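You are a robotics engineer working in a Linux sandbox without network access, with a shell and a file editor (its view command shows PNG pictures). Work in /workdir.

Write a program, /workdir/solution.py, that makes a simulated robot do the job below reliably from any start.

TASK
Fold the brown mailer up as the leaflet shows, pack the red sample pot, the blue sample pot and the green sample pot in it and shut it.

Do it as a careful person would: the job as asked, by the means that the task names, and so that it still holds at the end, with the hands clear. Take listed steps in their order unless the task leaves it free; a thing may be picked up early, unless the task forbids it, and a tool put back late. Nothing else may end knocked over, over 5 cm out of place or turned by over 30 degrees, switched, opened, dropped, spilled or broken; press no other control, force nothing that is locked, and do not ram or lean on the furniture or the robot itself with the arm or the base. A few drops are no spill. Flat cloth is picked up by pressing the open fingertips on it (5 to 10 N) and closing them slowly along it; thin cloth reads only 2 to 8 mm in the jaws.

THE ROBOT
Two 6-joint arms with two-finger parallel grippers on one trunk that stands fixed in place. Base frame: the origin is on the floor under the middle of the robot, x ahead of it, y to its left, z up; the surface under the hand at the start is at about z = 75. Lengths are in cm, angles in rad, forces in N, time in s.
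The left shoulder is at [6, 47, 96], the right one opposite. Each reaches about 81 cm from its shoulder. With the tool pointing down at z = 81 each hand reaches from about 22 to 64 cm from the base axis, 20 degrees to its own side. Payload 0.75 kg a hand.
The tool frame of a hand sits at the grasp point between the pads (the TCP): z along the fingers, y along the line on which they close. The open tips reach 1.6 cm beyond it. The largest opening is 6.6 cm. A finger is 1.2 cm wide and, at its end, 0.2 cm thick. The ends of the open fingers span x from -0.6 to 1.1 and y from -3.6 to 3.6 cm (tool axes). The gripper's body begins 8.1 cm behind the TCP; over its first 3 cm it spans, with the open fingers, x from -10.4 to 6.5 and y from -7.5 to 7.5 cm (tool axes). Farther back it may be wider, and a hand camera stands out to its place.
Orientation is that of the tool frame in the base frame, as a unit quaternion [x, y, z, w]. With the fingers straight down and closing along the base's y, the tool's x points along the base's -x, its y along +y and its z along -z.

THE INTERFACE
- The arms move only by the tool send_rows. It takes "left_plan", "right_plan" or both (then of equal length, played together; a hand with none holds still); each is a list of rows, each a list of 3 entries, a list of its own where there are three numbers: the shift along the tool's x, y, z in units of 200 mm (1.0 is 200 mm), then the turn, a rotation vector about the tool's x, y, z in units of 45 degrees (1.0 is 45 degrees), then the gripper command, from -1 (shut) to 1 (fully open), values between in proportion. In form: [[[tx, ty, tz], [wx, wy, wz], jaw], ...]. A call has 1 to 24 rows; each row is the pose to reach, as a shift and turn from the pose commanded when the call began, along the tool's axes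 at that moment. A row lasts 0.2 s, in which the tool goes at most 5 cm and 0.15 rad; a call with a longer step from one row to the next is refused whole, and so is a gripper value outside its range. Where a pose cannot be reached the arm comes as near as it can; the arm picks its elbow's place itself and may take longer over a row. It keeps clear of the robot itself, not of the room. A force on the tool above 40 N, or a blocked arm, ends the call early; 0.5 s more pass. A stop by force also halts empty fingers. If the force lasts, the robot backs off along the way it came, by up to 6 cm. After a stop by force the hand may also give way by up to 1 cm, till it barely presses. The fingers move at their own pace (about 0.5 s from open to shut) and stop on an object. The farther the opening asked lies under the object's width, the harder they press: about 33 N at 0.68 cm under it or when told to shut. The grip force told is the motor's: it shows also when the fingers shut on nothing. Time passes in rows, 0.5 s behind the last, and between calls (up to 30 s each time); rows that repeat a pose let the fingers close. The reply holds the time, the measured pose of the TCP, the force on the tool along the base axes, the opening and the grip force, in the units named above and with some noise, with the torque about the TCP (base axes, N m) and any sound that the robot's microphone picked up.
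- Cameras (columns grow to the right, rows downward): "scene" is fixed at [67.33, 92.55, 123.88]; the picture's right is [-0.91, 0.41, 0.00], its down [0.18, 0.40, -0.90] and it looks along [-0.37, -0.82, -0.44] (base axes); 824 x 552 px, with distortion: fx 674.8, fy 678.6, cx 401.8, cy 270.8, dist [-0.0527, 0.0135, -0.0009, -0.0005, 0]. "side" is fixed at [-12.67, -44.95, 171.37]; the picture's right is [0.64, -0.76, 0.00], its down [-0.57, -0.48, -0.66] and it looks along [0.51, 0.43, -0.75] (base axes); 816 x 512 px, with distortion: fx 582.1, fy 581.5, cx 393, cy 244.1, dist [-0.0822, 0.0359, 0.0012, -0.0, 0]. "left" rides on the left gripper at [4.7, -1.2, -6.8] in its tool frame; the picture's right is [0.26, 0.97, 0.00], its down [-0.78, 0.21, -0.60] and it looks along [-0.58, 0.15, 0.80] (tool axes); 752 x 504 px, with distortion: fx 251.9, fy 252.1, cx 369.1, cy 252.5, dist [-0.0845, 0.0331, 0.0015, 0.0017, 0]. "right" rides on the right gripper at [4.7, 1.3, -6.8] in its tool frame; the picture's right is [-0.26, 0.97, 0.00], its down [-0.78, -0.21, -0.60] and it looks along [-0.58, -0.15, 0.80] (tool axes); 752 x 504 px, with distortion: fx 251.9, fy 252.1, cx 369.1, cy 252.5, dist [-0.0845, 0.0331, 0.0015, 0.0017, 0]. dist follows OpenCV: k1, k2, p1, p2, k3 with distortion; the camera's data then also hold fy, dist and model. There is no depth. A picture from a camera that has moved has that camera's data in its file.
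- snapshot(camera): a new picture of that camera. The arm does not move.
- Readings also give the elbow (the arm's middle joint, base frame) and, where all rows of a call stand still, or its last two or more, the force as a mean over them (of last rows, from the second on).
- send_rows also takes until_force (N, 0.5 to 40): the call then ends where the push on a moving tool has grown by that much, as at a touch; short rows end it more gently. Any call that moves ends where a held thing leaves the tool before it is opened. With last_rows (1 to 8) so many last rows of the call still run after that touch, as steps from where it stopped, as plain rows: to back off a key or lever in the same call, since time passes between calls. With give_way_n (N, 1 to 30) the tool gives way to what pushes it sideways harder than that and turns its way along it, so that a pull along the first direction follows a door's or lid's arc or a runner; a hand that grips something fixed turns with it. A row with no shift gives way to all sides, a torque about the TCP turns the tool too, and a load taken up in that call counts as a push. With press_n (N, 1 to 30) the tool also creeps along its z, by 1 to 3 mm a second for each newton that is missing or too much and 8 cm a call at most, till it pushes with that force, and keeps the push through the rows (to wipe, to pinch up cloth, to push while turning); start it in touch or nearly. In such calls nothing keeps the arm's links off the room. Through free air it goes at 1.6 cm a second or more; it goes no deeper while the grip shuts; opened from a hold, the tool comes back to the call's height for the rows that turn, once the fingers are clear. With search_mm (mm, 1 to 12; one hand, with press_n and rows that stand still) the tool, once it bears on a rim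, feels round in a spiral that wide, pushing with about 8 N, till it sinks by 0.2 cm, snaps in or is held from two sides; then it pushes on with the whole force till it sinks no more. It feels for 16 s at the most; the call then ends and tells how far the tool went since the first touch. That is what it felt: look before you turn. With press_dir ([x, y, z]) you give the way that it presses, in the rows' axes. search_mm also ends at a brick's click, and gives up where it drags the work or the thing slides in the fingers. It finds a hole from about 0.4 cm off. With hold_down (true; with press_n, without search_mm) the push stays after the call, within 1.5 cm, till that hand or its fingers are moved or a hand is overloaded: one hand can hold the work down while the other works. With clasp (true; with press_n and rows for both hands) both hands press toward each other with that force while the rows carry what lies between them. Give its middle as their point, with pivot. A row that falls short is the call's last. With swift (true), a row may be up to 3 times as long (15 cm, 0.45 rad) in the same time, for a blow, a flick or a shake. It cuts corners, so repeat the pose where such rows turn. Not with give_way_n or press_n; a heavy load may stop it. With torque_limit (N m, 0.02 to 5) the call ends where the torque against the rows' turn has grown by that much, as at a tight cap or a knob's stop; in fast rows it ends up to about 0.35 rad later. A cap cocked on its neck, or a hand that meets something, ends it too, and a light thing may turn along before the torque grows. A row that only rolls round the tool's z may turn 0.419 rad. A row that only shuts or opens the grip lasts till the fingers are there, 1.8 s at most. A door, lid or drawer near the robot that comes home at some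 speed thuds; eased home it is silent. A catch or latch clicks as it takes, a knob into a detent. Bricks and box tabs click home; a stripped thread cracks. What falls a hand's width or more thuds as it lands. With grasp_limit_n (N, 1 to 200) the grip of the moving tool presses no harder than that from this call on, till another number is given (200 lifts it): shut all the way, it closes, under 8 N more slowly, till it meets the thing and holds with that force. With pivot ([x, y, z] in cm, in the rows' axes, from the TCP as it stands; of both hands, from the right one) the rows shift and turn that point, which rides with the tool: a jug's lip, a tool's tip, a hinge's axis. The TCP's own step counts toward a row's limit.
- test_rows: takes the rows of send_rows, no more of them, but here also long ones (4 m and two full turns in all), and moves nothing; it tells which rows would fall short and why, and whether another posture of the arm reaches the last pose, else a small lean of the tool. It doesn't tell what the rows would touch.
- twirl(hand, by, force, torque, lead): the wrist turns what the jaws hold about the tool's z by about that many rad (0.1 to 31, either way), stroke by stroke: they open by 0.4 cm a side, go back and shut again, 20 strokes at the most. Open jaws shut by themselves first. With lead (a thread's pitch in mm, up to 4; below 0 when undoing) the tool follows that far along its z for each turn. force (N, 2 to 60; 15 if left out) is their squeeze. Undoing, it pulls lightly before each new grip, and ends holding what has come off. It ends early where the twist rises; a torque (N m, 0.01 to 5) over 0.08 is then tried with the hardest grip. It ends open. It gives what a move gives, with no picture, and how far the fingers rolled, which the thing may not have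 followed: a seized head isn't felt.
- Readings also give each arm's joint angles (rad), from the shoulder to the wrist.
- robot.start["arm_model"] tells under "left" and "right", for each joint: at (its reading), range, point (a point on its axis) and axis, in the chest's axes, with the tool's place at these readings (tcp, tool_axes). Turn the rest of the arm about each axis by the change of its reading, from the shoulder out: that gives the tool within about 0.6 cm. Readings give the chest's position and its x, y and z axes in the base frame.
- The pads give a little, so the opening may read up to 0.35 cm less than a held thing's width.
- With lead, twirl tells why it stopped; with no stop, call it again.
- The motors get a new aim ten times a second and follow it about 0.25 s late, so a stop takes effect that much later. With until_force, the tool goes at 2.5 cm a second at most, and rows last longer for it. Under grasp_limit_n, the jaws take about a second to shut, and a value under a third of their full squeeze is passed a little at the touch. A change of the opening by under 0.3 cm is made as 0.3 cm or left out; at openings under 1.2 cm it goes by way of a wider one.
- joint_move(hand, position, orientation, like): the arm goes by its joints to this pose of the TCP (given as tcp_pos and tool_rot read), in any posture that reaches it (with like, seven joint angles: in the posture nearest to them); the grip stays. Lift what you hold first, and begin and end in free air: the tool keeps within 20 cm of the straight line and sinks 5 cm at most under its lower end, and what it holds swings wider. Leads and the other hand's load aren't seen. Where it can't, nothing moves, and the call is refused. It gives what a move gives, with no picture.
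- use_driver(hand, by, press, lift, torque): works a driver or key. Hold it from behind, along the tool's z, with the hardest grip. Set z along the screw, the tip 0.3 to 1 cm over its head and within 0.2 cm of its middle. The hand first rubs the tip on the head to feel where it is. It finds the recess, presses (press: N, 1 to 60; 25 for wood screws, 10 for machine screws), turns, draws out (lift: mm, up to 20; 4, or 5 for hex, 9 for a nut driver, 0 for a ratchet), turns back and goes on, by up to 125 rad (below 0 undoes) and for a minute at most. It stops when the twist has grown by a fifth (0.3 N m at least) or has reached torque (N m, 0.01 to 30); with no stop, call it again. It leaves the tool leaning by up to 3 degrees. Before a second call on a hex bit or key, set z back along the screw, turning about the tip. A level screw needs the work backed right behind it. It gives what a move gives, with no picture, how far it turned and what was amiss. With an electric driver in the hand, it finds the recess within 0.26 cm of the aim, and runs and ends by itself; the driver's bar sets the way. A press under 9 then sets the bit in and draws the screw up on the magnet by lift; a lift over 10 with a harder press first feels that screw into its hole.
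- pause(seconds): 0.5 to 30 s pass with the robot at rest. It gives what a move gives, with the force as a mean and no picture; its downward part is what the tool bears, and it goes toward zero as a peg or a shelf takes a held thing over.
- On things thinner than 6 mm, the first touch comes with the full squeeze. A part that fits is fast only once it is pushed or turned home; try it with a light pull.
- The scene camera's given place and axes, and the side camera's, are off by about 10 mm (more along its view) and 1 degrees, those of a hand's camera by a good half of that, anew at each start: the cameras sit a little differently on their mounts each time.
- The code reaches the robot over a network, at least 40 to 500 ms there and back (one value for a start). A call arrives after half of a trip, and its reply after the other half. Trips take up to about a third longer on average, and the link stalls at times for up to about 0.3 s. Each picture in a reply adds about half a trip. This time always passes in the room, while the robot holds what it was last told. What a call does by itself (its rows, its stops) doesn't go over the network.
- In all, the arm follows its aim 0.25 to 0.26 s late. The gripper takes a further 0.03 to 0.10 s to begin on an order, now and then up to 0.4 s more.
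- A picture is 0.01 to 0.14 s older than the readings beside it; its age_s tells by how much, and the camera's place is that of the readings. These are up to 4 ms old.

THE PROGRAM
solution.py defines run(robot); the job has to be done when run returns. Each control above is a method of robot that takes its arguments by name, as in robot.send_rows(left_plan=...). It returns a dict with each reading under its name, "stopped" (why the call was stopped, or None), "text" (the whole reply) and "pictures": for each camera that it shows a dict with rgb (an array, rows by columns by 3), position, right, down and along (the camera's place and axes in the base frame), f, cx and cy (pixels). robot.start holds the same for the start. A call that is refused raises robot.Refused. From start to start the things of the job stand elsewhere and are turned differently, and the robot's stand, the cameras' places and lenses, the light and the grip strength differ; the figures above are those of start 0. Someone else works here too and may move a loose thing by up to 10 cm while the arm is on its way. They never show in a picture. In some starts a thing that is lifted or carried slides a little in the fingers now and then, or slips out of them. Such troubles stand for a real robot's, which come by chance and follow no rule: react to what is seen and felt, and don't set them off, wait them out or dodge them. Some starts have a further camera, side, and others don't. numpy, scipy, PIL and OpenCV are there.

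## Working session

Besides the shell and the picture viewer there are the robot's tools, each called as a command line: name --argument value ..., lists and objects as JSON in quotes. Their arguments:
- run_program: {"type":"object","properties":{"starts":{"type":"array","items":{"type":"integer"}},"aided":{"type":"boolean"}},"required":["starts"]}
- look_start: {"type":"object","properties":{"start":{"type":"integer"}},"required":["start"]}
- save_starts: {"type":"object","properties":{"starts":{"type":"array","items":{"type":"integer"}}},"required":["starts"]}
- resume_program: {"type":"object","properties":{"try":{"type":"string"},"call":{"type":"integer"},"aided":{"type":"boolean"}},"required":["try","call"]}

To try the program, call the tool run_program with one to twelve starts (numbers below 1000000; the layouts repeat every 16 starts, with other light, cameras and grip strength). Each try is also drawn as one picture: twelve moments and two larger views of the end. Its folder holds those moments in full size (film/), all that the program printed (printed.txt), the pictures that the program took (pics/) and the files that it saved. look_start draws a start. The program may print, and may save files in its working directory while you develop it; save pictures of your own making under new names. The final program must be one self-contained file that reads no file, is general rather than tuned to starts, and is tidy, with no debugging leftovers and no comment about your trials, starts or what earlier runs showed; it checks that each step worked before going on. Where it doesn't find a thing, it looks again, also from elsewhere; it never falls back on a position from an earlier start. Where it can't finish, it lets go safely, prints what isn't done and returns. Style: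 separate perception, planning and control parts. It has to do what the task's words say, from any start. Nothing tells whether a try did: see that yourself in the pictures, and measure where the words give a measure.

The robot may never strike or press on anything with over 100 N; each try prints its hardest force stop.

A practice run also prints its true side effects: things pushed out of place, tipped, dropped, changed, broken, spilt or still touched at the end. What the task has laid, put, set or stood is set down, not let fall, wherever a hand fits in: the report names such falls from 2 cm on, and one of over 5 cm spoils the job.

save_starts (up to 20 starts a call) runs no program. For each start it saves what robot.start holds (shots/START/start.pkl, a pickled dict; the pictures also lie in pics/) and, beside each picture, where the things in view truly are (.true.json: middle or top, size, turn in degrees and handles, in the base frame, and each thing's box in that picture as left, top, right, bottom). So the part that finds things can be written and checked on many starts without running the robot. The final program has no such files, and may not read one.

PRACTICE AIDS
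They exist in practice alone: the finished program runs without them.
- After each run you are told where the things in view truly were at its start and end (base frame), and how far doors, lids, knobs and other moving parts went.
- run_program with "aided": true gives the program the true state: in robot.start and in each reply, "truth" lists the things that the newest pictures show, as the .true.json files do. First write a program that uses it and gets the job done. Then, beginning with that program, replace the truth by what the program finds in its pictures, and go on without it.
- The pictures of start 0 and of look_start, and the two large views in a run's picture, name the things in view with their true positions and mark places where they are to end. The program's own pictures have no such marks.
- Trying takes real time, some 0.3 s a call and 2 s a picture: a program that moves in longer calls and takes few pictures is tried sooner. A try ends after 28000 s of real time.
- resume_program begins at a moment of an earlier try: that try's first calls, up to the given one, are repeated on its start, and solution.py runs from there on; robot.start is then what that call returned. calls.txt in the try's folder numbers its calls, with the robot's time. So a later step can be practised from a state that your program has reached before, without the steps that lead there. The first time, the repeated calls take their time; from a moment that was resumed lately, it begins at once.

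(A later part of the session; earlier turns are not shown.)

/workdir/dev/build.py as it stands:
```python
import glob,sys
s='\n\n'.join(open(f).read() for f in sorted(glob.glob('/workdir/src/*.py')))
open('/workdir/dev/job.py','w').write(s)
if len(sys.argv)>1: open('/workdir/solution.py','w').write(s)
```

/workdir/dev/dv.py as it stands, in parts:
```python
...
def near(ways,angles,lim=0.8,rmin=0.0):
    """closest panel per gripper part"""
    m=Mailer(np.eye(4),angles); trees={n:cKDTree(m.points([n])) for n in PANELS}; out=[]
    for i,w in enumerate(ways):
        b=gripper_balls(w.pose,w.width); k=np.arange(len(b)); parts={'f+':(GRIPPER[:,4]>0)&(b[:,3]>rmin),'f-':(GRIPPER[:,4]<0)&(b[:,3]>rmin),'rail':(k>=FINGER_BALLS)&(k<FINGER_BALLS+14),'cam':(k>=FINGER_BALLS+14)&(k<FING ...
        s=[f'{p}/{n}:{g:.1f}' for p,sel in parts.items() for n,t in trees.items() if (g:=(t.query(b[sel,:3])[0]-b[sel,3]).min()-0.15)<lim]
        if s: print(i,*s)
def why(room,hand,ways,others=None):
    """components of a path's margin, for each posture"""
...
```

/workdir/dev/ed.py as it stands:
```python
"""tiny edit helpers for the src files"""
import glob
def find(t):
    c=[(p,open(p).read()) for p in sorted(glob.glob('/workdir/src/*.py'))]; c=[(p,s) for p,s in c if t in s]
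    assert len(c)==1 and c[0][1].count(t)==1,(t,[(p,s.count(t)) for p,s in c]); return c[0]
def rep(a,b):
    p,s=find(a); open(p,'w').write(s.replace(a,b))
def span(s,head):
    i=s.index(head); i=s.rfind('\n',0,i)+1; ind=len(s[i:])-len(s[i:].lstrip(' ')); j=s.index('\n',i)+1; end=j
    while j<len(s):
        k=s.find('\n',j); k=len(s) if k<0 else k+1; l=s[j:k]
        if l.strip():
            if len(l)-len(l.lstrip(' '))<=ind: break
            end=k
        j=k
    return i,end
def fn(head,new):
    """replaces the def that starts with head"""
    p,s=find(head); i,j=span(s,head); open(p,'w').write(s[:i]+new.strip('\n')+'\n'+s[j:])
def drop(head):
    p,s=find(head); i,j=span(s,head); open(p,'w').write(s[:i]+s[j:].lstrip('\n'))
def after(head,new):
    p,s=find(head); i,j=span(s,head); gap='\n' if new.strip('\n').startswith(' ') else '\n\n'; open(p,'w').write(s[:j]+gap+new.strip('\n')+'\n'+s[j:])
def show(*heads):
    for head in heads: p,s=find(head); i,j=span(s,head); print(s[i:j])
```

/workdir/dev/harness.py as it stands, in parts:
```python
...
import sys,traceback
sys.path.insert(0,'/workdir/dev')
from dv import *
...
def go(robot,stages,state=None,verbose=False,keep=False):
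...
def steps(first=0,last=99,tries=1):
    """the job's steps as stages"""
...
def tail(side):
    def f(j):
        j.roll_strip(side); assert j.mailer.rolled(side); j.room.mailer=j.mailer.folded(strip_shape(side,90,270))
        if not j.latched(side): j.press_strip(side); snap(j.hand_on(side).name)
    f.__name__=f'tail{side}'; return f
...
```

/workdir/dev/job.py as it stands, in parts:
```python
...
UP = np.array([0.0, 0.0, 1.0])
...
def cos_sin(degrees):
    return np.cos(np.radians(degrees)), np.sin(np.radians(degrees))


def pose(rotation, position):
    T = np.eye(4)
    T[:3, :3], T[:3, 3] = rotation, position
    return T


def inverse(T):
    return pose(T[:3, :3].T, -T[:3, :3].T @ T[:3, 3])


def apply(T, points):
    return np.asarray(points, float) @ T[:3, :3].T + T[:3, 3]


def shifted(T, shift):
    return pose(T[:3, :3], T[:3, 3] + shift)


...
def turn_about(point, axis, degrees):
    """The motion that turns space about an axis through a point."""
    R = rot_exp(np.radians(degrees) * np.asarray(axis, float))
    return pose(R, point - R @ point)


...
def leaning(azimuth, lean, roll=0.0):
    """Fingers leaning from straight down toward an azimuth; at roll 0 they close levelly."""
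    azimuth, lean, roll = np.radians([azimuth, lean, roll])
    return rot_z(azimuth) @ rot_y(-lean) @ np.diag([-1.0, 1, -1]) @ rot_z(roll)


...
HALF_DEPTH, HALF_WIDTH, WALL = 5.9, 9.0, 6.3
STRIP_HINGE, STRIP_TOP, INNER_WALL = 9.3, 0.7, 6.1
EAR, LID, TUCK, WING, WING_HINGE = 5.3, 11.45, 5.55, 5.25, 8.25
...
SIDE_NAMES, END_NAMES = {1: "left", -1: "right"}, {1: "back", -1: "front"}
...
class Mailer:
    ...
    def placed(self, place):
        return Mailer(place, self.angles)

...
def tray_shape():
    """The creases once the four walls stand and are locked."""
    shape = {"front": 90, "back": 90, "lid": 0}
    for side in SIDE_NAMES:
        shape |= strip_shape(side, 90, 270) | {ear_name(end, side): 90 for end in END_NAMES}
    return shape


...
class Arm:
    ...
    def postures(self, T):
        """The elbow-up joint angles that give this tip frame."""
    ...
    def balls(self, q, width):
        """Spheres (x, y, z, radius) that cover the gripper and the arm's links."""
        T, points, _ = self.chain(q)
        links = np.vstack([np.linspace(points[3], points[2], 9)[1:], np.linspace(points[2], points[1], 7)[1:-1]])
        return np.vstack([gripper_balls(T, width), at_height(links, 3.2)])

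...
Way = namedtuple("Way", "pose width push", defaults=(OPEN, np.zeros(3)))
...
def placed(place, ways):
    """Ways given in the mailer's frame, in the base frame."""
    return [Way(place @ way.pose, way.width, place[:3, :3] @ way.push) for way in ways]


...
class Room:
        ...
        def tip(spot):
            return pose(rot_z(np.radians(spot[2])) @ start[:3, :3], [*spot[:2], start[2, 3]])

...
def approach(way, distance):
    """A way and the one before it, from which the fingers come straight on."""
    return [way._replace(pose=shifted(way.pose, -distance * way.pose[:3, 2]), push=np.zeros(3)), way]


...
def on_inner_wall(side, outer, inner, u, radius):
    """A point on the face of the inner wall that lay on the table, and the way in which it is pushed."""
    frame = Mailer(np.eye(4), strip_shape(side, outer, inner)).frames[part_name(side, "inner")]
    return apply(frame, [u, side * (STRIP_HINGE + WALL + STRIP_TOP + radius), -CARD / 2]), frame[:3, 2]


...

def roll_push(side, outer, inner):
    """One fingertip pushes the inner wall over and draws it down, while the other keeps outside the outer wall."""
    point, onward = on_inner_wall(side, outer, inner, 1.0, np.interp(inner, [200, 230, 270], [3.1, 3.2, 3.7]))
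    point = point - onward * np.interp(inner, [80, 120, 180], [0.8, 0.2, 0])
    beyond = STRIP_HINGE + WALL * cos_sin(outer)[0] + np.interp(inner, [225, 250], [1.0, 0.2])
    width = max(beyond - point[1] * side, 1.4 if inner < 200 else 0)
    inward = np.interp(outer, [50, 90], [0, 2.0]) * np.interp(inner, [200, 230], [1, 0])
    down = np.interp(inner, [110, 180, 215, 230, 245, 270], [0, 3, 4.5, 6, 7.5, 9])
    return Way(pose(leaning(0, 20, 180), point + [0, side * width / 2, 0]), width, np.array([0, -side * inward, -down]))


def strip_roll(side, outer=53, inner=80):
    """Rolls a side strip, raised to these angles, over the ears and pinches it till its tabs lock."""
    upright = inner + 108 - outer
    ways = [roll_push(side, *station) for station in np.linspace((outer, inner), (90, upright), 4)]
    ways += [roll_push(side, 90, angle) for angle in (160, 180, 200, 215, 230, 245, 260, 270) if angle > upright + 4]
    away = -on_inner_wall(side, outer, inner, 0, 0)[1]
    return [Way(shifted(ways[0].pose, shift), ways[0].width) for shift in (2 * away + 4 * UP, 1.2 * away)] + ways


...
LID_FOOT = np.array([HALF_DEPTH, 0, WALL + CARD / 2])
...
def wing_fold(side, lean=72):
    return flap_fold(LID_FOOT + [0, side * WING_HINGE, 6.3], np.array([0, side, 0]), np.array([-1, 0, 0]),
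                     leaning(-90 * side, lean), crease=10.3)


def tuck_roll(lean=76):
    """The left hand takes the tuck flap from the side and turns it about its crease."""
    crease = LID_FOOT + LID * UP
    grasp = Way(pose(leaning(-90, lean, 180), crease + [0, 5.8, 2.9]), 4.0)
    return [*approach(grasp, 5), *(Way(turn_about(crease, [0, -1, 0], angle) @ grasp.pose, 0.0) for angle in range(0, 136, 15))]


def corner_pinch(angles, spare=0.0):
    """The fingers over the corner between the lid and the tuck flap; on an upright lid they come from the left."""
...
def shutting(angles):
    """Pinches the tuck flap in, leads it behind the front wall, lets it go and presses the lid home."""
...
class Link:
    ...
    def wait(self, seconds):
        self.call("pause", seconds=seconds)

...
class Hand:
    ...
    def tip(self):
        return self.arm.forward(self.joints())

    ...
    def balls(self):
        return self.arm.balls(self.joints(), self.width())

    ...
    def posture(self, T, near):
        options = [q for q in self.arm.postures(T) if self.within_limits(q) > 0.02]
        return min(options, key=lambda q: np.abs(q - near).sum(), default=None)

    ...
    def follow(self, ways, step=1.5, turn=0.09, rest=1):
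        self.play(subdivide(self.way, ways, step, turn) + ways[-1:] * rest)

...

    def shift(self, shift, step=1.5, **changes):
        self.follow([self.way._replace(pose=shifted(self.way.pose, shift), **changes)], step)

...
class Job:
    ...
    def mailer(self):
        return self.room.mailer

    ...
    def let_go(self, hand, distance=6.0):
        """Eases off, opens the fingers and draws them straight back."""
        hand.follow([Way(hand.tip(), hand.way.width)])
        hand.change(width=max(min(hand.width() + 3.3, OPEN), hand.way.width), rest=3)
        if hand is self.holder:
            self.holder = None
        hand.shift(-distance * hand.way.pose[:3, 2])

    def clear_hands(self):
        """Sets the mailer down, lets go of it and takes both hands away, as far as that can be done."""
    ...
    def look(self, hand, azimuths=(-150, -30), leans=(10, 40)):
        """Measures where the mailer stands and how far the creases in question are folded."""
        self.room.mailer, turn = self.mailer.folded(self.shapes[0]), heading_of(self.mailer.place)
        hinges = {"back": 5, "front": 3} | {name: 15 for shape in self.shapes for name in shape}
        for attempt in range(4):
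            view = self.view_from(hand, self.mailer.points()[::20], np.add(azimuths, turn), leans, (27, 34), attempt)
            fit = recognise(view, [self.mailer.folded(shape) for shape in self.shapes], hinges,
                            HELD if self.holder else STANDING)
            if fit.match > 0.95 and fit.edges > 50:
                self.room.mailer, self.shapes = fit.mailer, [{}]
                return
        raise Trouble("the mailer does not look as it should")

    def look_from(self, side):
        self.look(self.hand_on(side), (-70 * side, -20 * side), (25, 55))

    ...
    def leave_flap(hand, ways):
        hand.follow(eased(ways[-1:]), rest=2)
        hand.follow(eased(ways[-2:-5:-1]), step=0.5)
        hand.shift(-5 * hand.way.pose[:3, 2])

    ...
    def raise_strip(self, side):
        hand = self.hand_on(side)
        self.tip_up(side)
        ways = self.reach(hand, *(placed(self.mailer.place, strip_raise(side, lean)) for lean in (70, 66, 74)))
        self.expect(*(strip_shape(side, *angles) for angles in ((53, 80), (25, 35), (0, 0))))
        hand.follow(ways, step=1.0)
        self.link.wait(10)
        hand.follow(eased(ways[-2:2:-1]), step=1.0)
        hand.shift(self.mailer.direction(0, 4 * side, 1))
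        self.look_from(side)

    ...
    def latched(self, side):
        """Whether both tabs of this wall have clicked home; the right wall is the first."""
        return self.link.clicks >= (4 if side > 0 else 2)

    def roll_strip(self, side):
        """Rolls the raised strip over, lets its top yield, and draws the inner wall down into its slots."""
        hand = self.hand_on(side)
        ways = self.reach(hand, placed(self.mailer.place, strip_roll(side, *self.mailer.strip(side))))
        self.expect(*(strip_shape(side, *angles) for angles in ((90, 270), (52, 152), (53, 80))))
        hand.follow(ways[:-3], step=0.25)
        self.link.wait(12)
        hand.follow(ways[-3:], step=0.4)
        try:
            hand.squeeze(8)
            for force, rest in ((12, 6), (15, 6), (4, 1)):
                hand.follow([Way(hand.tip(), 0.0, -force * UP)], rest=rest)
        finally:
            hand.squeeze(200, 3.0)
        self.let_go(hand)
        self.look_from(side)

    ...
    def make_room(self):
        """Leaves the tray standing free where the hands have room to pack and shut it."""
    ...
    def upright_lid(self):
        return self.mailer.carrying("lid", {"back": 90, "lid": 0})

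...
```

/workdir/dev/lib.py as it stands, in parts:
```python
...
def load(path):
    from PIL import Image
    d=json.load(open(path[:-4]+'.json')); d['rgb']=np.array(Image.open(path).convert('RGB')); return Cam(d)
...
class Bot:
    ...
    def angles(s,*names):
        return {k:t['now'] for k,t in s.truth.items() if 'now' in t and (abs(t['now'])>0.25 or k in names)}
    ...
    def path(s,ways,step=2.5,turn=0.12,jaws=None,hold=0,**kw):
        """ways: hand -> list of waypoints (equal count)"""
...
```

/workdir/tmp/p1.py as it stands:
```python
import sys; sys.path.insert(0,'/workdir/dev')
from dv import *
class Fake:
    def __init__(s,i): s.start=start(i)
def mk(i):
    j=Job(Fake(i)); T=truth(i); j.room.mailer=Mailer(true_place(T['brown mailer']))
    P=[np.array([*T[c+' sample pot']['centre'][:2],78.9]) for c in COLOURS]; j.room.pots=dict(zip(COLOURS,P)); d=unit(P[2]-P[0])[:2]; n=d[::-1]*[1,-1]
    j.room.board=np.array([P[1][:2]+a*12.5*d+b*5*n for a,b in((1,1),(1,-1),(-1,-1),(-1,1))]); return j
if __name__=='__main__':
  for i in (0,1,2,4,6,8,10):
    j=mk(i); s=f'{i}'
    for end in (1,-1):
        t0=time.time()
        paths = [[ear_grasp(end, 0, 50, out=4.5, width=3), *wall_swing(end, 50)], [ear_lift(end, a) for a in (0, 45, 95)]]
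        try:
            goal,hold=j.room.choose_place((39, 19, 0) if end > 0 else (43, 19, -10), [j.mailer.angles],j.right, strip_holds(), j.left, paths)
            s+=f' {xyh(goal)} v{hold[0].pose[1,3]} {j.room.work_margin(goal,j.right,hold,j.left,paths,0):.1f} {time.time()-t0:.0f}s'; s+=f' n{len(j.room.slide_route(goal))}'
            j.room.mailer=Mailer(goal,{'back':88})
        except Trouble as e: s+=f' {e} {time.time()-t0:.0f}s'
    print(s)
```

```bash
cd /workdir && cat > tmp/e1.py <<'EOF'
import sys; sys.path.insert(0,'/workdir/dev')
from ed import *
fn('def roll_push(','''
def roll_push(side, outer, inner):
    """One fingertip pushes the inner wall over, while the other keeps outside the outer wall.

    At the end it must not press down, for the tabs ride over the base before they find their slots."""
    point, onward = on_inner_wall(side, outer, inner, 1.0, np.interp(inner, [190, 235, 270], [3.1, 4.3, 4.1]))
    point = point - onward * np.interp(inner, [80, 120, 180], [0.8, 0.2, 0])
    beyond = STRIP_HINGE + WALL * cos_sin(outer)[0] + np.interp(inner, [225, 250], [1.0, 0.2])
    width = max(beyond - point[1] * side, 1.4 if inner < 200 else 0)
    inward = np.interp(outer, [50, 90], [0, 2.2]) * np.interp(inner, [205, 230], [1, 0])
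    down = np.interp(inner, [110, 190, 230, 255], [0, 3, 2.5, 0])
    return Way(pose(leaning(0, 20, 180), point + [0, side * width / 2, 0]), width, np.array([0, -side * inward, -down]))
''')
rep('''    upright = inner + 108 - outer
''','''    upright = max(inner + 98 - outer, 135)
''')
rep('''        hinges = {"back": 5, "front": 3} | {name: 15 for shape in self.shapes for name in shape}''',
'''        hinges = {name: 4 for name, angle in self.mailer.angles.items() if 15 < angle < 80 or name in END_NAMES.values()}
        hinges |= {name: 15 for shape in self.shapes for name in shape}''')
rep('''        hand.follow(ways[-3:], step=0.4)
        try:''','''        hand.follow(ways[-3:], step=0.4)
        if hand.width() > 1.4:
            hand.follow([Way(hand.tip(), 0.0, 4 * UP)], rest=5)
        try:''')
EOF
python3 tmp/e1.py; python3 dev/build.py; tail -3 runs/061_start3/calls.txt
cat > solution.py <<'EOF'
import sys; sys.path.insert(0,'/workdir/dev')
from harness import *
def run(robot):
    go(robot,[loud,tail(1),calm,'j.make_room()']+steps(10,12,2),state='/workdir/runs/061_start3/fail.pkl',keep=True)
EOF
```

```text
458 926.6 s pause
459 926.8 s snapshot
460 927.3 s snapshot
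```

resume_program --try "061_start3" --call 459 --aided true

```text
start 3: the program ran to its end; ended at 942 s after 7 calls; force stops 1, the hardest at 40 N; side effects: mailer front is still touched; mailer left inner is still touched; picture: runs/062_start3/film.png
truly, at the start (base frame, cm): brown mailer middle [41.7, 22.1, 75.1], turned -90.0 degrees; red sample pot middle [27.2, -13.0, 77.2], turned -84.0 degrees; brown mailer inside top [42.1, 22.1, 75.3], turned -90.0 degrees; blue sample pot middle [34.6, -12.2, 77.2], turned -84.0 degrees; green sample pot middle [42.1, -11.4, 77.2], turned -84.0 degrees; sample board middle [34.6, -12.2, 75.2], turned -84.0 degrees; brown mailer front wall middle [32.7, 22.1, 75.1], turned to 0.0 degrees (shut 90.0, open 0.0); brown mailer left front ear middle [32.7, 33.7, 75.1], turned to -0.0 degrees (shut 90.0, open 0.0); brown mailer right inner wall middle [41.7, 2.7, 75.1], turned to 0.0 degrees (shut 90.0, open 0.0); brown mailer right front ear middle [32.8, 10.4, 75.1], turned to -0.0 degrees (shut 90.0, open 0.0); brown mailer left outer wall middle [41.6, 34.6, 75.1], turned to -0.0 degrees (shut 90.0, open 0.0); brown mailer right outer wall middle [41.7, 9.6, 75.1], turned to -0.0 degrees (shut 90.0, open 0.0); brown mailer right wall top middle [41.7, 6.1, 75.1], turned to 0.0 degrees (shut 90.0, open 0.0); brown mailer back wall middle [50.7, 22.1, 75.1], turned to -0.0 degrees (shut 90.0, open 0.0); brown mailer left wall top middle [41.6, 38.1, 75.1], turned to 0.0 degrees (shut 90.0, open 0.0); old toothbrush middle [48.0, -31.0, 75.8], turned -86.0 degrees
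truly, at the end (base frame, cm): brown mailer middle [35.2, 13.0, 75.1], turned -92.0 degrees; red sample pot middle [27.2, -13.0, 77.2], turned -84.0 degrees; brown mailer inside top [35.6, 13.0, 75.3], turned -92.0 degrees; blue sample pot middle [34.6, -12.2, 77.2], turned -84.0 degrees; green sample pot middle [42.1, -11.4, 77.2], turned -84.0 degrees; brown mailer left inner wall middle [35.6, 21.1, 81.4], turned to 32.0 degrees (shut 90.0, open 0.0); brown mailer front wall middle [29.3, 13.3, 78.3], turned to 89.8 degrees (shut 90.0, open 0.0); brown mailer left wall top middle [35.7, 24.5, 81.1], turned to 79.8 degrees (shut 90.0, open 0.0); brown mailer left outer wall middle [35.7, 23.6, 78.1], turned to 67.0 degrees (shut 90.0, open 0.0); brown mailer left front ear middle [32.3, 22.1, 78.2], turned to 91.8 degrees (shut 90.0, open 0.0); brown mailer left lid wing middle [41.4, 23.3, 87.3], turned to 1.3 degrees (shut 90.0, open 0.0); brown mailer right inner wall middle [34.9, 4.4, 78.5], turned to 99.1 degrees (shut 90.0, open 0.0); brown mailer right wall top middle [34.8, 4.0, 81.5], turned to 80.2 degrees (shut 90.0, open 0.0); brown mailer right outer wall middle [34.8, 3.7, 78.3], turned to 89.6 degrees (shut 90.0, open 0.0); brown mailer lid middle [41.0, 12.8, 87.2], turned to -0.1 degrees (shut 90.0, open 0.0); brown mailer right back ear middle [38.1, 3.9, 78.1], turned to 89.5 degrees (shut 90.0, open 0.0)
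truly, parts that move: brown mailer front wall turns from 90 (shut) to 0 (open) degrees: 0 at the start, 0 to 90.5 on the way, 89.8 at the end; brown mailer left front ear turns from 90 (shut) to 0 (open) degrees: -0 at the start, -0 to 96.1 on the way, 91.8 at the end; brown mailer right inner wall turns from 90 (shut) to 0 (open) degrees: 0 at the start, 0 to 99.1 on the way, 99.1 at the end; brown mailer right front ear turns from 90 (shut) to 0 (open) degrees: -0 at the start, -0 to -0 on the way, -0 at the end; brown mailer left outer wall turns from 90 (shut) to 0 (open) degrees: -0 at the start, -0 to 90.5 on the way, 67 at the end; brown mailer right outer wall turns from 90 (shut) to 0 (open) degrees: -0 at the start, -0 to 89.6 on the way, 89.6 at the end; brown mailer right wall top turns from 90 (shut) to 0 (open) degrees: 0 at the start, 0 to 80.3 on the way, 80.2 at the end; brown mailer back wall turns from 90 (shut) to 0 (open) degrees: -0 at the start, -0 to 90.8 on the way, 90.5 at the end
```

```bash
cd /workdir && cat runs/062_start3/log.txt | cut -c1-270
```

```text
== loud done: call 460 t=928 cpu=0
  [461] change l tip [-8.5 10.2 27.1] err [ 0.1 -0.1 -0.5] felt [ 1. -1. -1.] w 3.31
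  [463] reach l tip [ 1.1 13.2  8.9] err [-0.1  0.   0. ] felt [ 0. -0.  0.] w 3.31
  [465] send_rows stopped in row 12 (left hand): the force on the tool passed its limit at 40 N (the readings are from after the stop); the commanded pose is now the measured one []
FAILED <function tail.<locals>.f at 0x7f1f6e43e840> Trouble('a move was stopped: stopped in row 12 (left hand): the force on the tool passed its limit at 40 N (the readings are from after the stop); the commanded pose is now the measured one') ['roll_strip:1992', 'g:42'
   TRUE [35.2, 13.0, 75.1] -2.0 tilt0 front=90 back=90 lbe=92 lfe=92 lo=67 lt=80 li=32 rbe=90 rfe=90 ro=90 rt=80 ri=99
```

```bash
cd /workdir
cat > solution.py <<'EOF'
import sys; sys.path.insert(0,'/workdir/dev')
from harness import *
def run(robot):
    go(robot,['j.look_from(1)',loud,tail(1),calm,'j.make_room()']+steps(10,12,2),state='/workdir/runs/061_start3/s436.pkl',keep=True)
EOF
```

```text
(no output)
```

resume_program --try "061_start3" --call 436 --aided true

```text
start 3: the program ran to its end; ended at 1119 s after 143 calls; force stops 0; side effects: none; picture: runs/063_start3/film.png
truly, at the start (base frame, cm): brown mailer middle [41.7, 22.1, 75.1], turned -90.0 degrees; red sample pot middle [27.2, -13.0, 77.2], turned -84.0 degrees; brown mailer inside top [42.1, 22.1, 75.3], turned -90.0 degrees; blue sample pot middle [34.6, -12.2, 77.2], turned -84.0 degrees; green sample pot middle [42.1, -11.4, 77.2], turned -84.0 degrees; sample board middle [34.6, -12.2, 75.2], turned -84.0 degrees; brown mailer front wall middle [32.7, 22.1, 75.1], turned to 0.0 degrees (shut 90.0, open 0.0); brown mailer left front ear middle [32.7, 33.7, 75.1], turned to -0.0 degrees (shut 90.0, open 0.0); brown mailer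 right inner wall middle [41.7, 2.7, 75.1], turned to 0.0 degrees (shut 90.0, open 0.0); brown mailer right front ear middle [32.8, 10.4, 75.1], turned to -0.0 degrees (shut 90.0, open 0.0); brown mailer left outer wall middle [41.6, 34.6, 75.1], turned to -0.0 degrees (shut 90.0, open 0.0); brown mailer right outer wall middle [41.7, 9.6, 75.1], turned to -0.0 degrees (shut 90.0, open 0.0); brown mailer right wall top middle [41.7, 6.1, 75.1], turned to 0.0 degrees (shut 90.0, open 0.0); brown mailer back wall middle [50.7, 22.1, 75.1], turned to -0.0 degrees (shut 90.0, open 0.0); brown mailer left wall top middle [41.6, 38.1, 75.1], turned to 0.0 degrees (shut 90.0, open 0.0); old toothbrush middle [48.0, -31.0, 75.8], turned -86.0 degrees
truly, at the end (base frame, cm): brown mailer middle [32.6, 15.4, 75.1], turned -78.0 degrees; red sample pot middle [35.6, 12.8, 77.0], turned -18.0 degrees; brown mailer inside top [33.0, 15.4, 75.3], turned -78.0 degrees; blue sample pot middle [34.1, 18.9, 77.0], turned -4.0 degrees; green sample pot middle [31.1, 15.0, 77.0], turned -85.0 degrees; brown mailer front wall middle [26.8, 14.1, 78.3], turned to 90.0 degrees (shut 90.0, open 0.0); brown mailer lid middle [38.3, 16.6, 87.2], turned to -0.1 degrees (shut 90.0, open 0.0); brown mailer right wall top middle [34.5, 6.5, 81.5], turned to 80.2 degrees (shut 90.0, open 0.0); brown mailer left wall top middle [30.7, 24.2, 81.5], turned to 81.9 degrees (shut 90.0, open 0.0); brown mailer back wall middle [38.3, 16.6, 78.3], turned to 90.5 degrees (shut 90.0, open 0.0); brown mailer right inner wall middle [34.4, 6.9, 78.5], turned to 99.1 degrees (shut 90.0, open 0.0); brown mailer left inner wall middle [30.8, 23.8, 78.4], turned to 97.4 degrees (shut 90.0, open 0.0); brown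 mailer right front ear middle [31.3, 5.9, 78.2], turned to 89.5 degrees (shut 90.0, open 0.0); brown mailer right outer wall middle [34.6, 6.2, 78.3], turned to 89.6 degrees (shut 90.0, open 0.0); brown mailer left outer wall middle [30.7, 24.5, 78.3], turned to 89.6 degrees (shut 90.0, open 0.0); brown mailer right back ear middle [37.7, 7.2, 78.1], turned to 89.5 degrees (shut 90.0, open 0.0)
truly, parts that move: brown mailer front wall turns from 90 (shut) to 0 (open) degrees: 0 at the start, 0 to 90.4 on the way, 90 at the end; brown mailer left front ear turns from 90 (shut) to 0 (open) degrees: -0 at the start, -0 to 96.1 on the way, 89.5 at the end; brown mailer right inner wall turns from 90 (shut) to 0 (open) degrees: 0 at the start, 0 to 99.1 on the way, 99.1 at the end; brown mailer right front ear turns from 90 (shut) to 0 (open) degrees: -0 at the start, -0 to 89.5 on the way, 89.5 at the end; brown mailer left outer wall turns from 90 (shut) to 0 (open) degrees: -0 at the start, -0 to 90.5 on the way, 89.6 at the end; brown mailer right outer wall turns from 90 (shut) to 0 (open) degrees: -0 at the start, -0 to 89.6 on the way, 89.6 at the end; brown mailer right wall top turns from 90 (shut) to 0 (open) degrees: 0 at the start, 0 to 80.3 on the way, 80.2 at the end; brown mailer back wall turns from 90 (shut) to 0 (open) degrees: -0 at the start, -0 to 90.8 on the way, 90.5 at the end
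```

```bash
cd /workdir && cat runs/063_start3/log.txt | cut -c1-270
```

```text
  [439] look#1 m=1.00 e=265 [34.7 13.3 -0.5] z75.0 tilt [-1.1  0.3] front=88 back=92 lbe=94 lfe=92 lo=50 lt=28 rbe=95 rfe=92 ro=90 rt=90 ri=90 | TRUE [34.9, 13.1, 75.2] -1.0 tilt0 front=90 back=91 lbe=95 lfe=96 lo=50 lt=27 rbe=90 rfe=90 ro=90 rt=80 ri=99
== j.look_from(1) done: call 440 t=875 cpu=0
== loud done: call 441 t=876 cpu=0
  [442] change l tip [-5.8 12.1 25.9] err [-0.1 -0.1 -0.5] felt [ 2. -3. -5.] w 1.37
  [445] reach l tip [ 1.  17.   8.4] err [ 0.  -0.1 -0.1] felt [-2.  0.  5.] w 1.34
  [446] change l tip [ 1.  17.   8.3] err [ 0.  -0.1  0. ] felt [ 0. -0. -2.] w 1.34
  [449] roll_stri l tip [0.8 7.8 3.4] err [0.2 0.2 0.3] felt [ 0.  0. -2.] w 4.32
  [451] roll_stri l tip [1.1 8.5 2.8] err [-0.1  0.5 -0.4] felt [ 1.  0. -7.] w 1.78
  [452] roll_stri l tip [1.5 8.6 3. ] err [-0.4 -0.2 -0.2] felt [ 0. -1. -3.] w 0.84
  [454] send_rows None ['heard: click, click']
  [454] roll_stri l tip [1.2 8.7 2.6] err [ 0.3 -0.2  0.5] felt [ 1. -0. -9.] w 0.91
  [455] roll_stri l tip [0.3 9.  1.5] err [ 0.9 -0.2  1.1] felt [ 1.  0. -7.] w 0.94
  [456] roll_stri l tip [0.3 9.  1.3] err [ 0.1 -0.   0.2] felt [ 0. -0. -3.] w 0.96
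   hand rot err [-0.2 -0.6 -0.9] fit tilt [-1.1  0.3] z 74.8 w 3.05 0.0
   TRUE [34.9, 13.3, 75.1] 0.0 tilt0 front=90 back=90 lbe=90 lfe=90 lo=90 lt=82 li=97 rbe=90 rfe=90 ro=90 rt=80 ri=99
  [459] let_go l tip [0.  9.1 0.8] err [ 0.1 -0.1  0.3] felt [-0.  0.  1.] w 3.05
  [460] change l tip [0.  8.9 0.8] err [0.1 0.1 0.3] felt [ 1.  0. -2.] w 6.34
  [461] shift l tip [-1.8  8.8  6.5] err [0.1 0.1 0.3] felt [-0.  1.  1.] w 6.34
  [462] change l tip [-1.9  8.8  6.5] err [0.1 0.1 0.3] felt [-0.  1.  0.] w 6.6
  [465] look#3 m=1.00 e=243 [35.  13.4  0.4] z75.0 tilt [ 0.1 -0.1] front=87 back=90 lbe=94 lfe=92 lo=89 lt=90 li=90 rbe=95 rfe=92 ro=90 rt=90 ri=90 | TRUE [34.9, 13.3, 75.1] 0.0 tilt0 front=90 back=90 lbe=90 lfe=90 lo=90 lt=82 li=97 rbe=90 rfe=90 ro=90 rt=80 ri=99
== tail1 done: call 466 t=937 cpu=1
== calm done: call 467 t=938 cpu=0
  place [33.  15.5 12. ]
  [468] settle carry [-0.3  0.2  0.1] -> [ 0. -0.  0.] in 1
  [470] settle carry [ 0.  -0.1 -0.1] -> [ 0.  -0.1 -0.1] in 0
  [478] look#4 m=1.00 e=241 [32.7 15.3 12.8] z75.2 tilt [-0.  0.] front=92 back=90 lbe=94 lfe=92 lo=90 lt=90 li=90 rbe=95 rfe=92 ro=90 rt=90 ri=90 | TRUE [32.6, 15.4, 75.1] 12.0 tilt0 front=90 back=90 lbe=90 lfe=90 lo=90 lt=82 li=97 rbe=90 rfe=90 ro=90 rt=80 ri=99
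== j.make_room() done: call 479 t=957 cpu=1
  place [32.71 15.33 12.79]
  [481] settle take_pot [-0.  -0.2  0.2] -> [-0.  -0.1  0.3] in 3
  [486] settle take_pot [-0.1  0.1 -0.3] -> [-0.1 -0.   0.1] in 3
  [490] grip F=33 l tip [-11.2 -26.5   2. ] err [-0.2 -0.1  0.1] felt [-0. -0. -0.] w 3.65
  [492] settle put_pot [0.1 0.1 0.1] -> [ 0.  -0.1  0.1] in 3
  [496] fit#5 m=0.99 e=71 [32.6 15.3 12.6] front=92 back=90 lbe=94 lfe=92 lo=90 lt=90 li=90 rbe=95 rfe=92 ro=90 rt=90 ri=90 | TRUE [32.6, 15.4, 75.1] 12.0 tilt0 front=90 back=90 lbe=90 lfe=90 lo=90 lt=82 li=97 rbe=90 rfe=90 ro=90 rt=80 ri=99
  [497] settle put_pot [-0.2  0.2 -0.5] -> [ 0.   0.1 -0.1] in 2
== step10 done: call 504 t=998 cpu=1
  place [32.71 15.33 12.79]
  [507] settle take_pot [ 0.1 -0.2  0.2] -> [ 0.3 -0.1  0.3] in 3
  [512] settle take_pot [ 0.2  0.1 -0.3] -> [0.1 0.1 0.1] in 3
  [516] grip F=32 l tip [ -4.  -27.5   2. ] err [0.1 0.1 0.1] felt [-0.  2.  2.] w 3.62
  [518] settle put_pot [-0.1  0.3 -0.2] -> [ 0.  -0.1 -0. ] in 2
  [521] fit#6 m=0.99 e=64 [32.7 15.3 12.7] front=92 back=90 lbe=94 lfe=92 lo=90 lt=90 li=90 rbe=95 rfe=92 ro=90 rt=90 ri=90 | TRUE [32.6, 15.4, 75.1] 12.0 tilt0 front=90 back=90 lbe=90 lfe=90 lo=90 lt=82 li=97 rbe=90 rfe=90 ro=90 rt=80 ri=99
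  [522] settle put_pot [-0.  -0.  -0.1] -> [ 0.2 -0.1  0.2] in 3
== step11 done: call 530 t=1041 cpu=1
  place [32.71 15.33 12.79]
  [536] settle take_pot [0.1 0.1 0. ] -> [0.  0.1 0.2] in 3
  [541] settle take_pot [ 0.  -0.  -0.3] -> [0.  0.2 0.3] in 3
  [545] grip F=33 r tip [  3.1 -28.2   1.9] err [0.1 0.1 0.2] felt [0. 0. 1.] w 3.62
  [547] settle put_pot [0.  0.1 0.1] -> [0.  0.1 0.1] in 0
  [548] settle put_pot [0.  0.1 0.1] -> [0.  0.1 0.1] in 0
  [557] settle take_pot [ 0.1 -0.1  0. ] -> [ 0.1 -0.2  0.3] in 3
  [562] settle take_pot [ 0.  -0.3  0.1] -> [-0.  -0.3  0.4] in 3
  [566] grip F=33 l tip [ -4.1 -16.3   1.3] err [-0.  -0.4  0.3] felt [-1.  1.  4.] w 3.6
  [568] settle put_pot [ 0.1 -0.2  0. ] -> [-0.1  0.  -0.1] in 3
  [572] fit#7 m=0.99 e=89 [32.7 15.4 12.5] front=92 back=90 lbe=94 lfe=92 lo=90 lt=90 li=90 rbe=95 rfe=92 ro=90 rt=90 ri=90 | TRUE [32.6, 15.4, 75.1] 12.0 tilt0 front=90 back=90 lbe=90 lfe=90 lo=90 lt=82 li=97 rbe=90 rfe=90 ro=90 rt=80 ri=99
  [573] settle put_pot [-0.2 -0.  -0. ] -> [ 0.1 -0.   0.1] in 1
== step12 done: call 579 t=1119 cpu=2
```

```bash
cd /workdir
cat > tmp/e1.py <<'EOF'
import sys; sys.path.insert(0,'/workdir/dev')
from ed import *
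rep('''            for force, rest in ((12, 6), (15, 6), (4, 1)):
                hand.follow([Way(hand.tip(), 0.0, -force * UP)], rest=rest)
''','''            for force in (12, 15):
                if not self.latched(side) and apply(inverse(self.mailer.place), hand.tip()[:3, 3])[2] > 1.6:
                    hand.follow([Way(hand.tip(), 0.0, -force * UP)], rest=6)
            hand.follow([Way(hand.tip(), 0.0, -3 * UP)])
''')
EOF
python3 tmp/e1.py; python3 dev/build.py
cat > solution.py <<'EOF'
import sys; sys.path.insert(0,'/workdir/dev')
from harness import *
def run(robot):
    go(robot,[loud]+steps(13,14),state='/workdir/runs/063_start3/s579.pkl',keep=True)
EOF
```

```text
(no output)
```

resume_program --try "063_start3" --call 579 --aided true

```text
start 3: the program ran to its end; ended at 1183 s after 32 calls; force stops 0; side effects: mailer lid is still touched; picture: runs/064_start3/film.png
truly, at the start (base frame, cm): brown mailer middle [41.7, 22.1, 75.1], turned -90.0 degrees; red sample pot middle [27.2, -13.0, 77.2], turned -84.0 degrees; brown mailer inside top [42.1, 22.1, 75.3], turned -90.0 degrees; blue sample pot middle [34.6, -12.2, 77.2], turned -84.0 degrees; green sample pot middle [42.1, -11.4, 77.2], turned -84.0 degrees; sample board middle [34.6, -12.2, 75.2], turned -84.0 degrees; brown mailer front wall middle [32.7, 22.1, 75.1], turned to 0.0 degrees (shut 90.0, open 0.0); brown mailer left front ear middle [32.7, 33.7, 75.1], turned to -0.0 degrees (shut 90.0, open 0.0); brown mailer right inner wall middle [41.7, 2.7, 75.1], turned to 0.0 degrees (shut 90.0, open 0.0); brown mailer right front ear middle [32.8, 10.4, 75.1], turned to -0.0 degrees (shut 90.0, open 0.0); brown mailer left outer wall middle [41.6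, 34.6, 75.1], turned to -0.0 degrees (shut 90.0, open 0.0); brown mailer right outer wall middle [41.7, 9.6, 75.1], turned to -0.0 degrees (shut 90.0, open 0.0); brown mailer right wall top middle [41.7, 6.1, 75.1], turned to 0.0 degrees (shut 90.0, open 0.0); brown mailer back wall middle [50.7, 22.1, 75.1], turned to -0.0 degrees (shut 90.0, open 0.0); brown mailer left wall top middle [41.6, 38.1, 75.1], turned to 0.0 degrees (shut 90.0, open 0.0); old toothbrush middle [48.0, -31.0, 75.8], turned -86.0 degrees
truly, at the end (base frame, cm): brown mailer middle [32.9, 15.3, 75.2], turned -79.0 degrees; red sample pot middle [35.9, 12.8, 77.0], turned -25.0 degrees; brown mailer inside top [33.3, 15.4, 75.3], turned -79.0 degrees; blue sample pot middle [34.6, 18.8, 77.0], turned -5.0 degrees; green sample pot middle [31.4, 14.9, 77.0], turned -86.0 degrees; brown mailer right lid wing middle [40.4, 6.1, 87.3], turned to 0.0 degrees (shut 90.0, open 0.0); brown mailer tuck flap middle [35.4, 15.8, 93.6], turned to 71.2 degrees (shut 90.0, open 0.0); brown mailer left lid wing middle [36.3, 26.7, 87.3], turned to -1.4 degrees (shut 90.0, open 0.0); brown mailer lid middle [38.3, 16.4, 87.2], turned to 2.7 degrees (shut 90.0, open 0.0); brown mailer right wall top middle [34.7, 6.5, 81.5], turned to 80.1 degrees (shut 90.0, open 0.0); brown mailer right back ear middle [37.9, 7.1, 78.1], turned to 89.5 degrees (shut 90.0, open 0.0); brown mailer right inner wall middle [34.6, 6.8, 78.5], turned to 99.2 degrees (shut 90.0, open 0.0); brown mailer right outer wall middle [34.8, 6.1, 78.3], turned to 89.6 degrees (shut 90.0, open 0.0); brown mailer left wall top middle [31.2, 24.2, 81.5], turned to 81.9 degrees (shut 90.0, open 0.0); brown mailer back wall middle [38.7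, 16.5, 78.3], turned to 90.5 degrees (shut 90.0, open 0.0); brown mailer left inner wall middle [31.2, 23.8, 78.4], turned to 97.4 degrees (shut 90.0, open 0.0)
truly, parts that move: brown mailer front wall turns from 90 (shut) to 0 (open) degrees: 0 at the start, 0 to 90.4 on the way, 90 at the end; brown mailer left front ear turns from 90 (shut) to 0 (open) degrees: -0 at the start, -0 to 95.8 on the way, 89.5 at the end; brown mailer right inner wall turns from 90 (shut) to 0 (open) degrees: 0 at the start, 0 to 99.2 on the way, 99.2 at the end; brown mailer right front ear turns from 90 (shut) to 0 (open) degrees: -0 at the start, -0 to 89.6 on the way, 89.5 at the end; brown mailer left outer wall turns from 90 (shut) to 0 (open) degrees: -0 at the start, -0 to 90.5 on the way, 89.6 at the end; brown mailer right outer wall turns from 90 (shut) to 0 (open) degrees: -0 at the start, -0 to 89.6 on the way, 89.6 at the end; brown mailer right wall top turns from 90 (shut) to 0 (open) degrees: 0 at the start, 0 to 80.2 on the way, 80.1 at the end; brown mailer back wall turns from 90 (shut) to 0 (open) degrees: -0 at the start, -0 to 90.9 on the way, 90.5 at the end
```

```bash
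cd /workdir && cat runs/064_start3/log.txt | sed 's/lbe=.*ri=[0-9]*//' | cut -c1-250
```

```text
== loud done: call 580 t=1120 cpu=0
  place [32.71 15.33 12.79]
  [581] change l tip [-1.4 -0.1  8.9] err [ 0.1  0.1 -0.2] felt [ 1. -1. -1.] w 6.6
  [585] look#1 m=1.00 e=184 [32.8 15.4 12.6] z75.1 tilt [0. 0.] front=91 back=91 
  [586] change r tip [-13.6 -33.5  26.5] err [ 0.2  0.3 -0.5] felt [0. 0. 1.] w 4.01
  [590] reach r tip [ 5.5 -6.7 12.1] err [ 0.2 -0.   0.3] felt [ 1.  1. -0.] w 4.01
  [591] change r tip [ 5.6 -6.6 12.4] err [ 0.1 -0.2  0.1] felt [ 0.  0. -0.] w 4.01
  [592] change r tip [ 5.9 -6.9 12.2] err [-0.1  0.1  0.2] felt [ 0.  0. -0.] w 4.01
  [593] change r tip [ 5.8 -6.8 12.2] err [-0.1  0.1  0.3] felt [-1. -0.  0.] w 4.01
  [590] settle reach [0.2 0.  0.3] -> [-0.1  0.   0.3] in 3
  [594] change r tip [ 5.7 -6.8 12.1] err [0.1 0.  0.3] felt [-0. -0.  1.] w 0.19
  [594] grip F=34 r tip [ 5.7 -6.8 12.1] err [0.1 0.  0.3] felt [-0. -0.  1.] w 0.19
  [595] change r tip [ 5.4 -6.9 12. ] err [0.4 0.2 0.4] felt [-0. -1. -3.] w 0.19
  [596] change l tip [ 0.8  3.9 26.1] err [ 0.1 -0.2 -0.3] felt [ 1. -1. -1.] w 4.01
  [600] reach l tip [ 5.5  5.8 20.6] err [0.2 0.  0.2] felt [-0.  1.  1.] w 4.01
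  [601] change l tip [ 5.8  5.8 20.7] err [-0.1 -0.   0.1] felt [ 0. -1. -1.] w 4.01
  [602] change l tip [ 5.7  5.7 20.8] err [ 0.   0.1 -0. ] felt [0. 0. 0.] w 4.01
  [603] change l tip [ 5.6  5.7 20.9] err [ 0.1  0.1 -0.1] felt [ 0.  0. -0.] w 0.19
  [603] grip F=33 l tip [ 5.6  5.7 20.9] err [ 0.1  0.1 -0.1] felt [ 0.  0. -0.] w 0.19
  [605] roll_tuck l tip [ 3.3  5.6 15.6] err [0.3 0.2 0.2] felt [-0.  2.  1.] w 0.19
  [607] roll_tuck l tip [ 2.6  5.7 18.5] err [0.3 0.1 0.1] felt [0. 0. 0.] w 0.19
   hand rot err [-0.1 -0.6  0.6] fit tilt [0. 0.] z 75.0 w 0.19 32.8
   TRUE [33.0, 15.4, 75.1] 11.0 tilt0 front=90 back=90 lid=3 tuck=71 
  [609] let_go l tip [ 2.5  5.7 18.6] err [ 0.1  0.  -0. ] felt [-0.  1.  0.] w 0.19
  [610] change l tip [ 2.5  5.7 18.6] err [ 0.1  0.  -0.1] felt [-0.  0.  0.] w 3.48
FAILED <function steps.<locals>.stage.<locals>.f at 0x7f6f0243a840> Trouble('the left arm cannot follow its path') ['fold_flaps:2154', 'roll_tuck:2126', 'g:94', 'let_go:1635', 'shift:1478', 'g:42', 'follow:1472', 'play:1449', 'targets:1436', 'aim:142
   TRUE [32.9, 15.3, 75.2] 11.0 tilt0 front=90 back=90 lid=3 tuck=71 
```

```bash
cd /workdir && tail -3 runs/064_start3/calls.txt; cat > tmp/q1.py <<'EOF'
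import sys; sys.path.insert(0,'/workdir/dev')
from dv import *
j,n,T=pickle.load(open('/workdir/runs/064_start3/fail.pkl','rb'))
h=j.left; print(n,h.q,h.arm.limits.T,h.offsets)
for d in (0,1.5,3,4.5,6): print(d,h.arm.postures(shifted(h.way.pose,-d*h.way.pose[:3,2])))
for w in placed(j.upright_lid(),tuck_roll()): print(h.posture(w.pose,h.q))
EOF
python3 tmp/q1.py
```

```text
609 1180.7 s send_rows
610 1182.4 s send_rows
611 1182.6 s snapshot
610 [ 0.3   0.23  2.66  2.29  1.34 -1.12] [[-3.05 -1.82  0.03 -3.05 -1.83 -3.05]
 [ 3.05  1.22  2.72  3.05  2.2   3.05]] [-0.03 -0.    0.    0.08  0.01  0.04]
0 [array([ 0.3 ,  0.23,  2.66,  2.29,  1.34, -1.12]), array([ 0.3 ,  0.23,  2.66, -0.86, -1.34,  2.02])]
1.5 [array([ 0.24,  0.21,  2.7 ,  2.23,  1.36, -1.13]), array([ 0.24,  0.21,  2.7 , -0.91, -1.36,  2.02])]
3 [array([ 0.18,  0.19,  2.73,  2.17,  1.38, -1.13]), array([ 0.18,  0.19,  2.73, -0.97, -1.38,  2.01])]
4.5 [array([ 0.11,  0.18,  2.76,  2.1 ,  1.4 , -1.13]), array([ 0.11,  0.18,  2.76, -1.04, -1.4 ,  2.01])]
6 [array([ 0.03,  0.16,  2.78,  2.03,  1.42, -1.13]), array([ 0.03,  0.16,  2.78, -1.12, -1.42,  2.01])]
[-0.02  0.04  2.45  1.58  1.26  0.67]
[0.16 0.12 2.41 1.74 1.15 0.62]
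[0.16 0.12 2.41 1.74 1.15 0.62]
[0.19 0.08 2.48 1.84 1.12 0.3 ]
[ 0.22  0.07  2.54  1.97  1.11 -0.05]
[ 0.25  0.09  2.6   2.1   1.15 -0.41]
[ 0.28  0.15  2.64  2.21  1.22 -0.78]
[ 0.29  0.23  2.66  2.29  1.34 -1.13]
[ 0.3   0.33  2.66  2.33  1.46 -1.46]
[ 0.29  0.43  2.64  2.32  1.58 -1.78]
[ 0.28  0.52  2.6   2.28  1.68 -2.07]
[ 0.25  0.6   2.54  2.21  1.74 -2.34]
```

```bash
cd /workdir && cat > tmp/e1.py <<'EOF'
import sys; sys.path.insert(0,'/workdir/dev')
from ed import *
fn('def tuck_roll(','''
def tuck_roll(lean=76):
    """The left hand takes the tuck flap from the side, turns it about its crease and half way back, and leaves."""
    crease = LID_FOOT + LID * UP
    grasp = Way(pose(leaning(-90, lean, 180), crease + [0, 5.8, 2.9]), 4.0)
    turns = [Way(turn_about(crease, [0, -1, 0], angle) @ grasp.pose, 0.0) for angle in (*range(0, 136, 15), 115, 95, 75)]
    return [*approach(grasp, 5), *turns, approach(turns[-1]._replace(width=3.5), 4)[0]]
''')
rep('''        hand.follow(ways, step=1.0)
        self.link.wait(10)
        hand.follow(ways[-2:4:-1], step=1.0)
        self.let_go(hand)''','''        hand.follow(ways[:-4], step=1.0)
        self.link.wait(10)
        hand.follow(ways[-4:-1], step=1.0)
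        self.let_go(hand, 4)''')
rep('''        hand.shift(-distance * hand.way.pose[:3, 2])

    def clear_hands''','''        hand.draw_back(distance)

    def clear_hands''')
rep('''        hand.shift(-5 * hand.way.pose[:3, 2])''','''        hand.draw_back(5)''')
after('def shift(self, shift, step=1.5','''
    def draw_back(self, distance):
        """Draws the fingers straight back by this distance, or as far as the arm can."""
        shifts = np.outer(np.linspace(-distance, 0, 7), self.way.pose[:3, 2])
        self.shift(next((shift for shift in shifts if self.posture(shifted(self.way.pose, shift), self.q) is not None), 0))
''')
EOF
python3 tmp/e1.py; python3 dev/build.py
cat > tmp/q1.py <<'EOF'
import sys; sys.path.insert(0,'/workdir/dev')
from dv import *
j,n,T=pickle.load(open('/workdir/runs/064_start3/fail.pkl','rb'))
h=j.left
for lean in (60,68,76,84,92): print(lean); why(j.room,h,placed(j.upright_lid(),tuck_roll(lean)),j.right.balls()); near(tuck_roll(lean)[:3],tray_shape(),0.5,0.5)
print('wing'); why(j.room,h,placed(j.upright_lid(),wing_fold(1)),j.right.balls())
print('shut'); why(j.room,h,placed(j.upright_lid(),shutting(tray_shape()|{'tuck':72})))
EOF
python3 tmp/q1.py; python3 tmp/p6.py 3 0 4 7
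```

```text
60
   left [ 0.1 -0.1  2.3  1.3  1.   1.1] lim/sing/fixed/far/other [ 1.2  4.2 10.7 24.4 15.1] breaks at 7: [ 0.44 -0.13  2.64  2.34  0.7  -0.39] -> [array([ 0.51, -0.05,  2.72,  2.67,  0.89, -0.9 ]), array([ 0.51, -0.05,  2.72, -0.47, -0.89,  2
   left [ 0.1 -0.1  2.3 -1.9 -1.  -2. ] lim/sing/fixed/far/other [ 0.9  4.2 12.8 24.4 15.3] breaks at 6: [ 0.36 -0.14  2.54 -1.22 -0.67 -2.96] -> [array([ 0.44, -0.13,  2.64,  2.34,  0.7 , -0.39]), array([ 0.44, -0.13,  2.64, -0.8 , -0.7 ,  2
2 f-/tuck:0.4
68
   left [ 0.  -0.1  2.4  1.4  1.1  0.9] lim/sing/fixed/far/other [ 0.4  5.8  8.8 24.6 14.8] breaks at 8: [ 0.38  0.04  2.69  2.41  1.07 -0.81] -> [array([ 0.41,  0.16,  2.73,  2.55,  1.26, -1.19]), array([ 0.41,  0.16,  2.73, -0.59, -1.26,  1
   left [ 0.  -0.1  2.4 -1.7 -1.1 -2.3] lim/sing/fixed/far/other [ 3.9  6.  14.  24.6 15.4] breaks at 5: [ 0.23 -0.02  2.46 -1.39 -0.93 -2.68] -> [array([ 0.28, -0.04,  2.55,  1.97,  0.9 ,  0.05]), array([ 0.28, -0.04,  2.55, -1.17, -0.9 , -3
76
   left [-0.   0.   2.4  1.6  1.3  0.7] lim/sing/fixed/far/other [ 0.9  7.3  5.7 24.7 13.5] breaks at 19: [ 0.29  0.23  2.66  2.29  1.34 -1.13] -> [array([ 0.13,  0.18,  2.75,  2.13,  1.39, -1.14]), array([ 0.13,  0.18,  2.75, -1.01, -1.39,  
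   left [-0.   0.   2.4 -1.6 -1.3 -2.5] lim/sing/fixed/far/other [ 2.7  7.3 13.1 24.7 15.4] breaks at 5: [ 0.19  0.08  2.48 -1.3  -1.12 -2.84] -> [array([ 0.22,  0.07,  2.54,  1.97,  1.11, -0.05]), array([ 0.22,  0.07,  2.54, -1.17, -1.11,  3
84
   left [-0.   0.2  2.5  1.7  1.4  0.5] lim/sing/fixed/far/other [ 1.3  8.6  8.2 24.8 13.5] 
   left [-0.   0.2  2.5 -1.5 -1.4 -2.6] lim/sing/fixed/far/other [ 0.9  8.6 11.3 24.8 15.3] breaks at 5: [ 0.16  0.2   2.47 -1.25 -1.3  -2.96] -> [array([ 0.18,  0.2 ,  2.51,  1.95,  1.3 , -0.13]), array([ 0.18,  0.2 ,  2.51, -1.19, -1.3 ,  3
92
   left [-0.   0.3  2.5  1.7  1.5  0.3] lim/sing/fixed/far/other [ 3.1  9.7  9.2 24.5 13.5] 
   left [-0.   0.3  2.5 -1.4 -1.5 -2.8] lim/sing/fixed/far/other [ 3.2  9.8  9.2 24.8 15.4] breaks at 4: [ 0.14  0.33  2.43 -1.22 -1.47 -2.79] -> [array([0.15, 0.33, 2.44, 1.92, 1.47, 0.08]), array([ 0.15,  0.33,  2.44, -1.22, -1.47, -3.06])]
wing
   left [-0.2  0.3  2.4  1.4  1.3 -2.6] lim/sing/fixed/far/other [ 3.4  7.4  8.8 22.2 13.1] 
   left [-0.2  0.3  2.4 -1.7 -1.3  0.5] lim/sing/fixed/far/other [ 3.4  7.4  8.8 22.2 13.1] 
shut
   left [ 0.2  0.5  1.7  1.   1.5 -1.1] lim/sing/fixed/far/other [10.   4.   2.4 11.9 99. ] 
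   left [ 0.2  0.5  1.7 -2.1 -1.5  2.1] lim/sing/fixed/far/other [ 2.6  4.3 10.  11.9 99. ] breaks at 10: [ 0.76  0.12  2.03 -2.81 -0.69  2.33] -> [array([ 0.92,  0.12,  2.05, -0.07,  0.64, -0.41]), array([ 0.92,  0.12,  2.05,  3.08, -0.64,  
3 [35.  15.5  5. ] m1.4 1s r:l2 b:r2[34. -2.] b:l2 g:r3[32. -2.] g:l2
0 [ 33.    18.25 -16.  ] m1.4 5s r:r2[ 32. -10.] r:l3 b:l3 g:r2[30. -2.] g:l3
4 [35.   17.62  5.  ] m1.9 1s r:r3[34.  0.] r:l2 b:r2[32.  0.] b:l2 no hand gets the green pot to the mailer
7 [37. 11. 12.] m1.5 0s r:r2[28. -6.] r:l2 b:r2[30. -6.] b:l2 g:r2[26.  0.] g:l2
```

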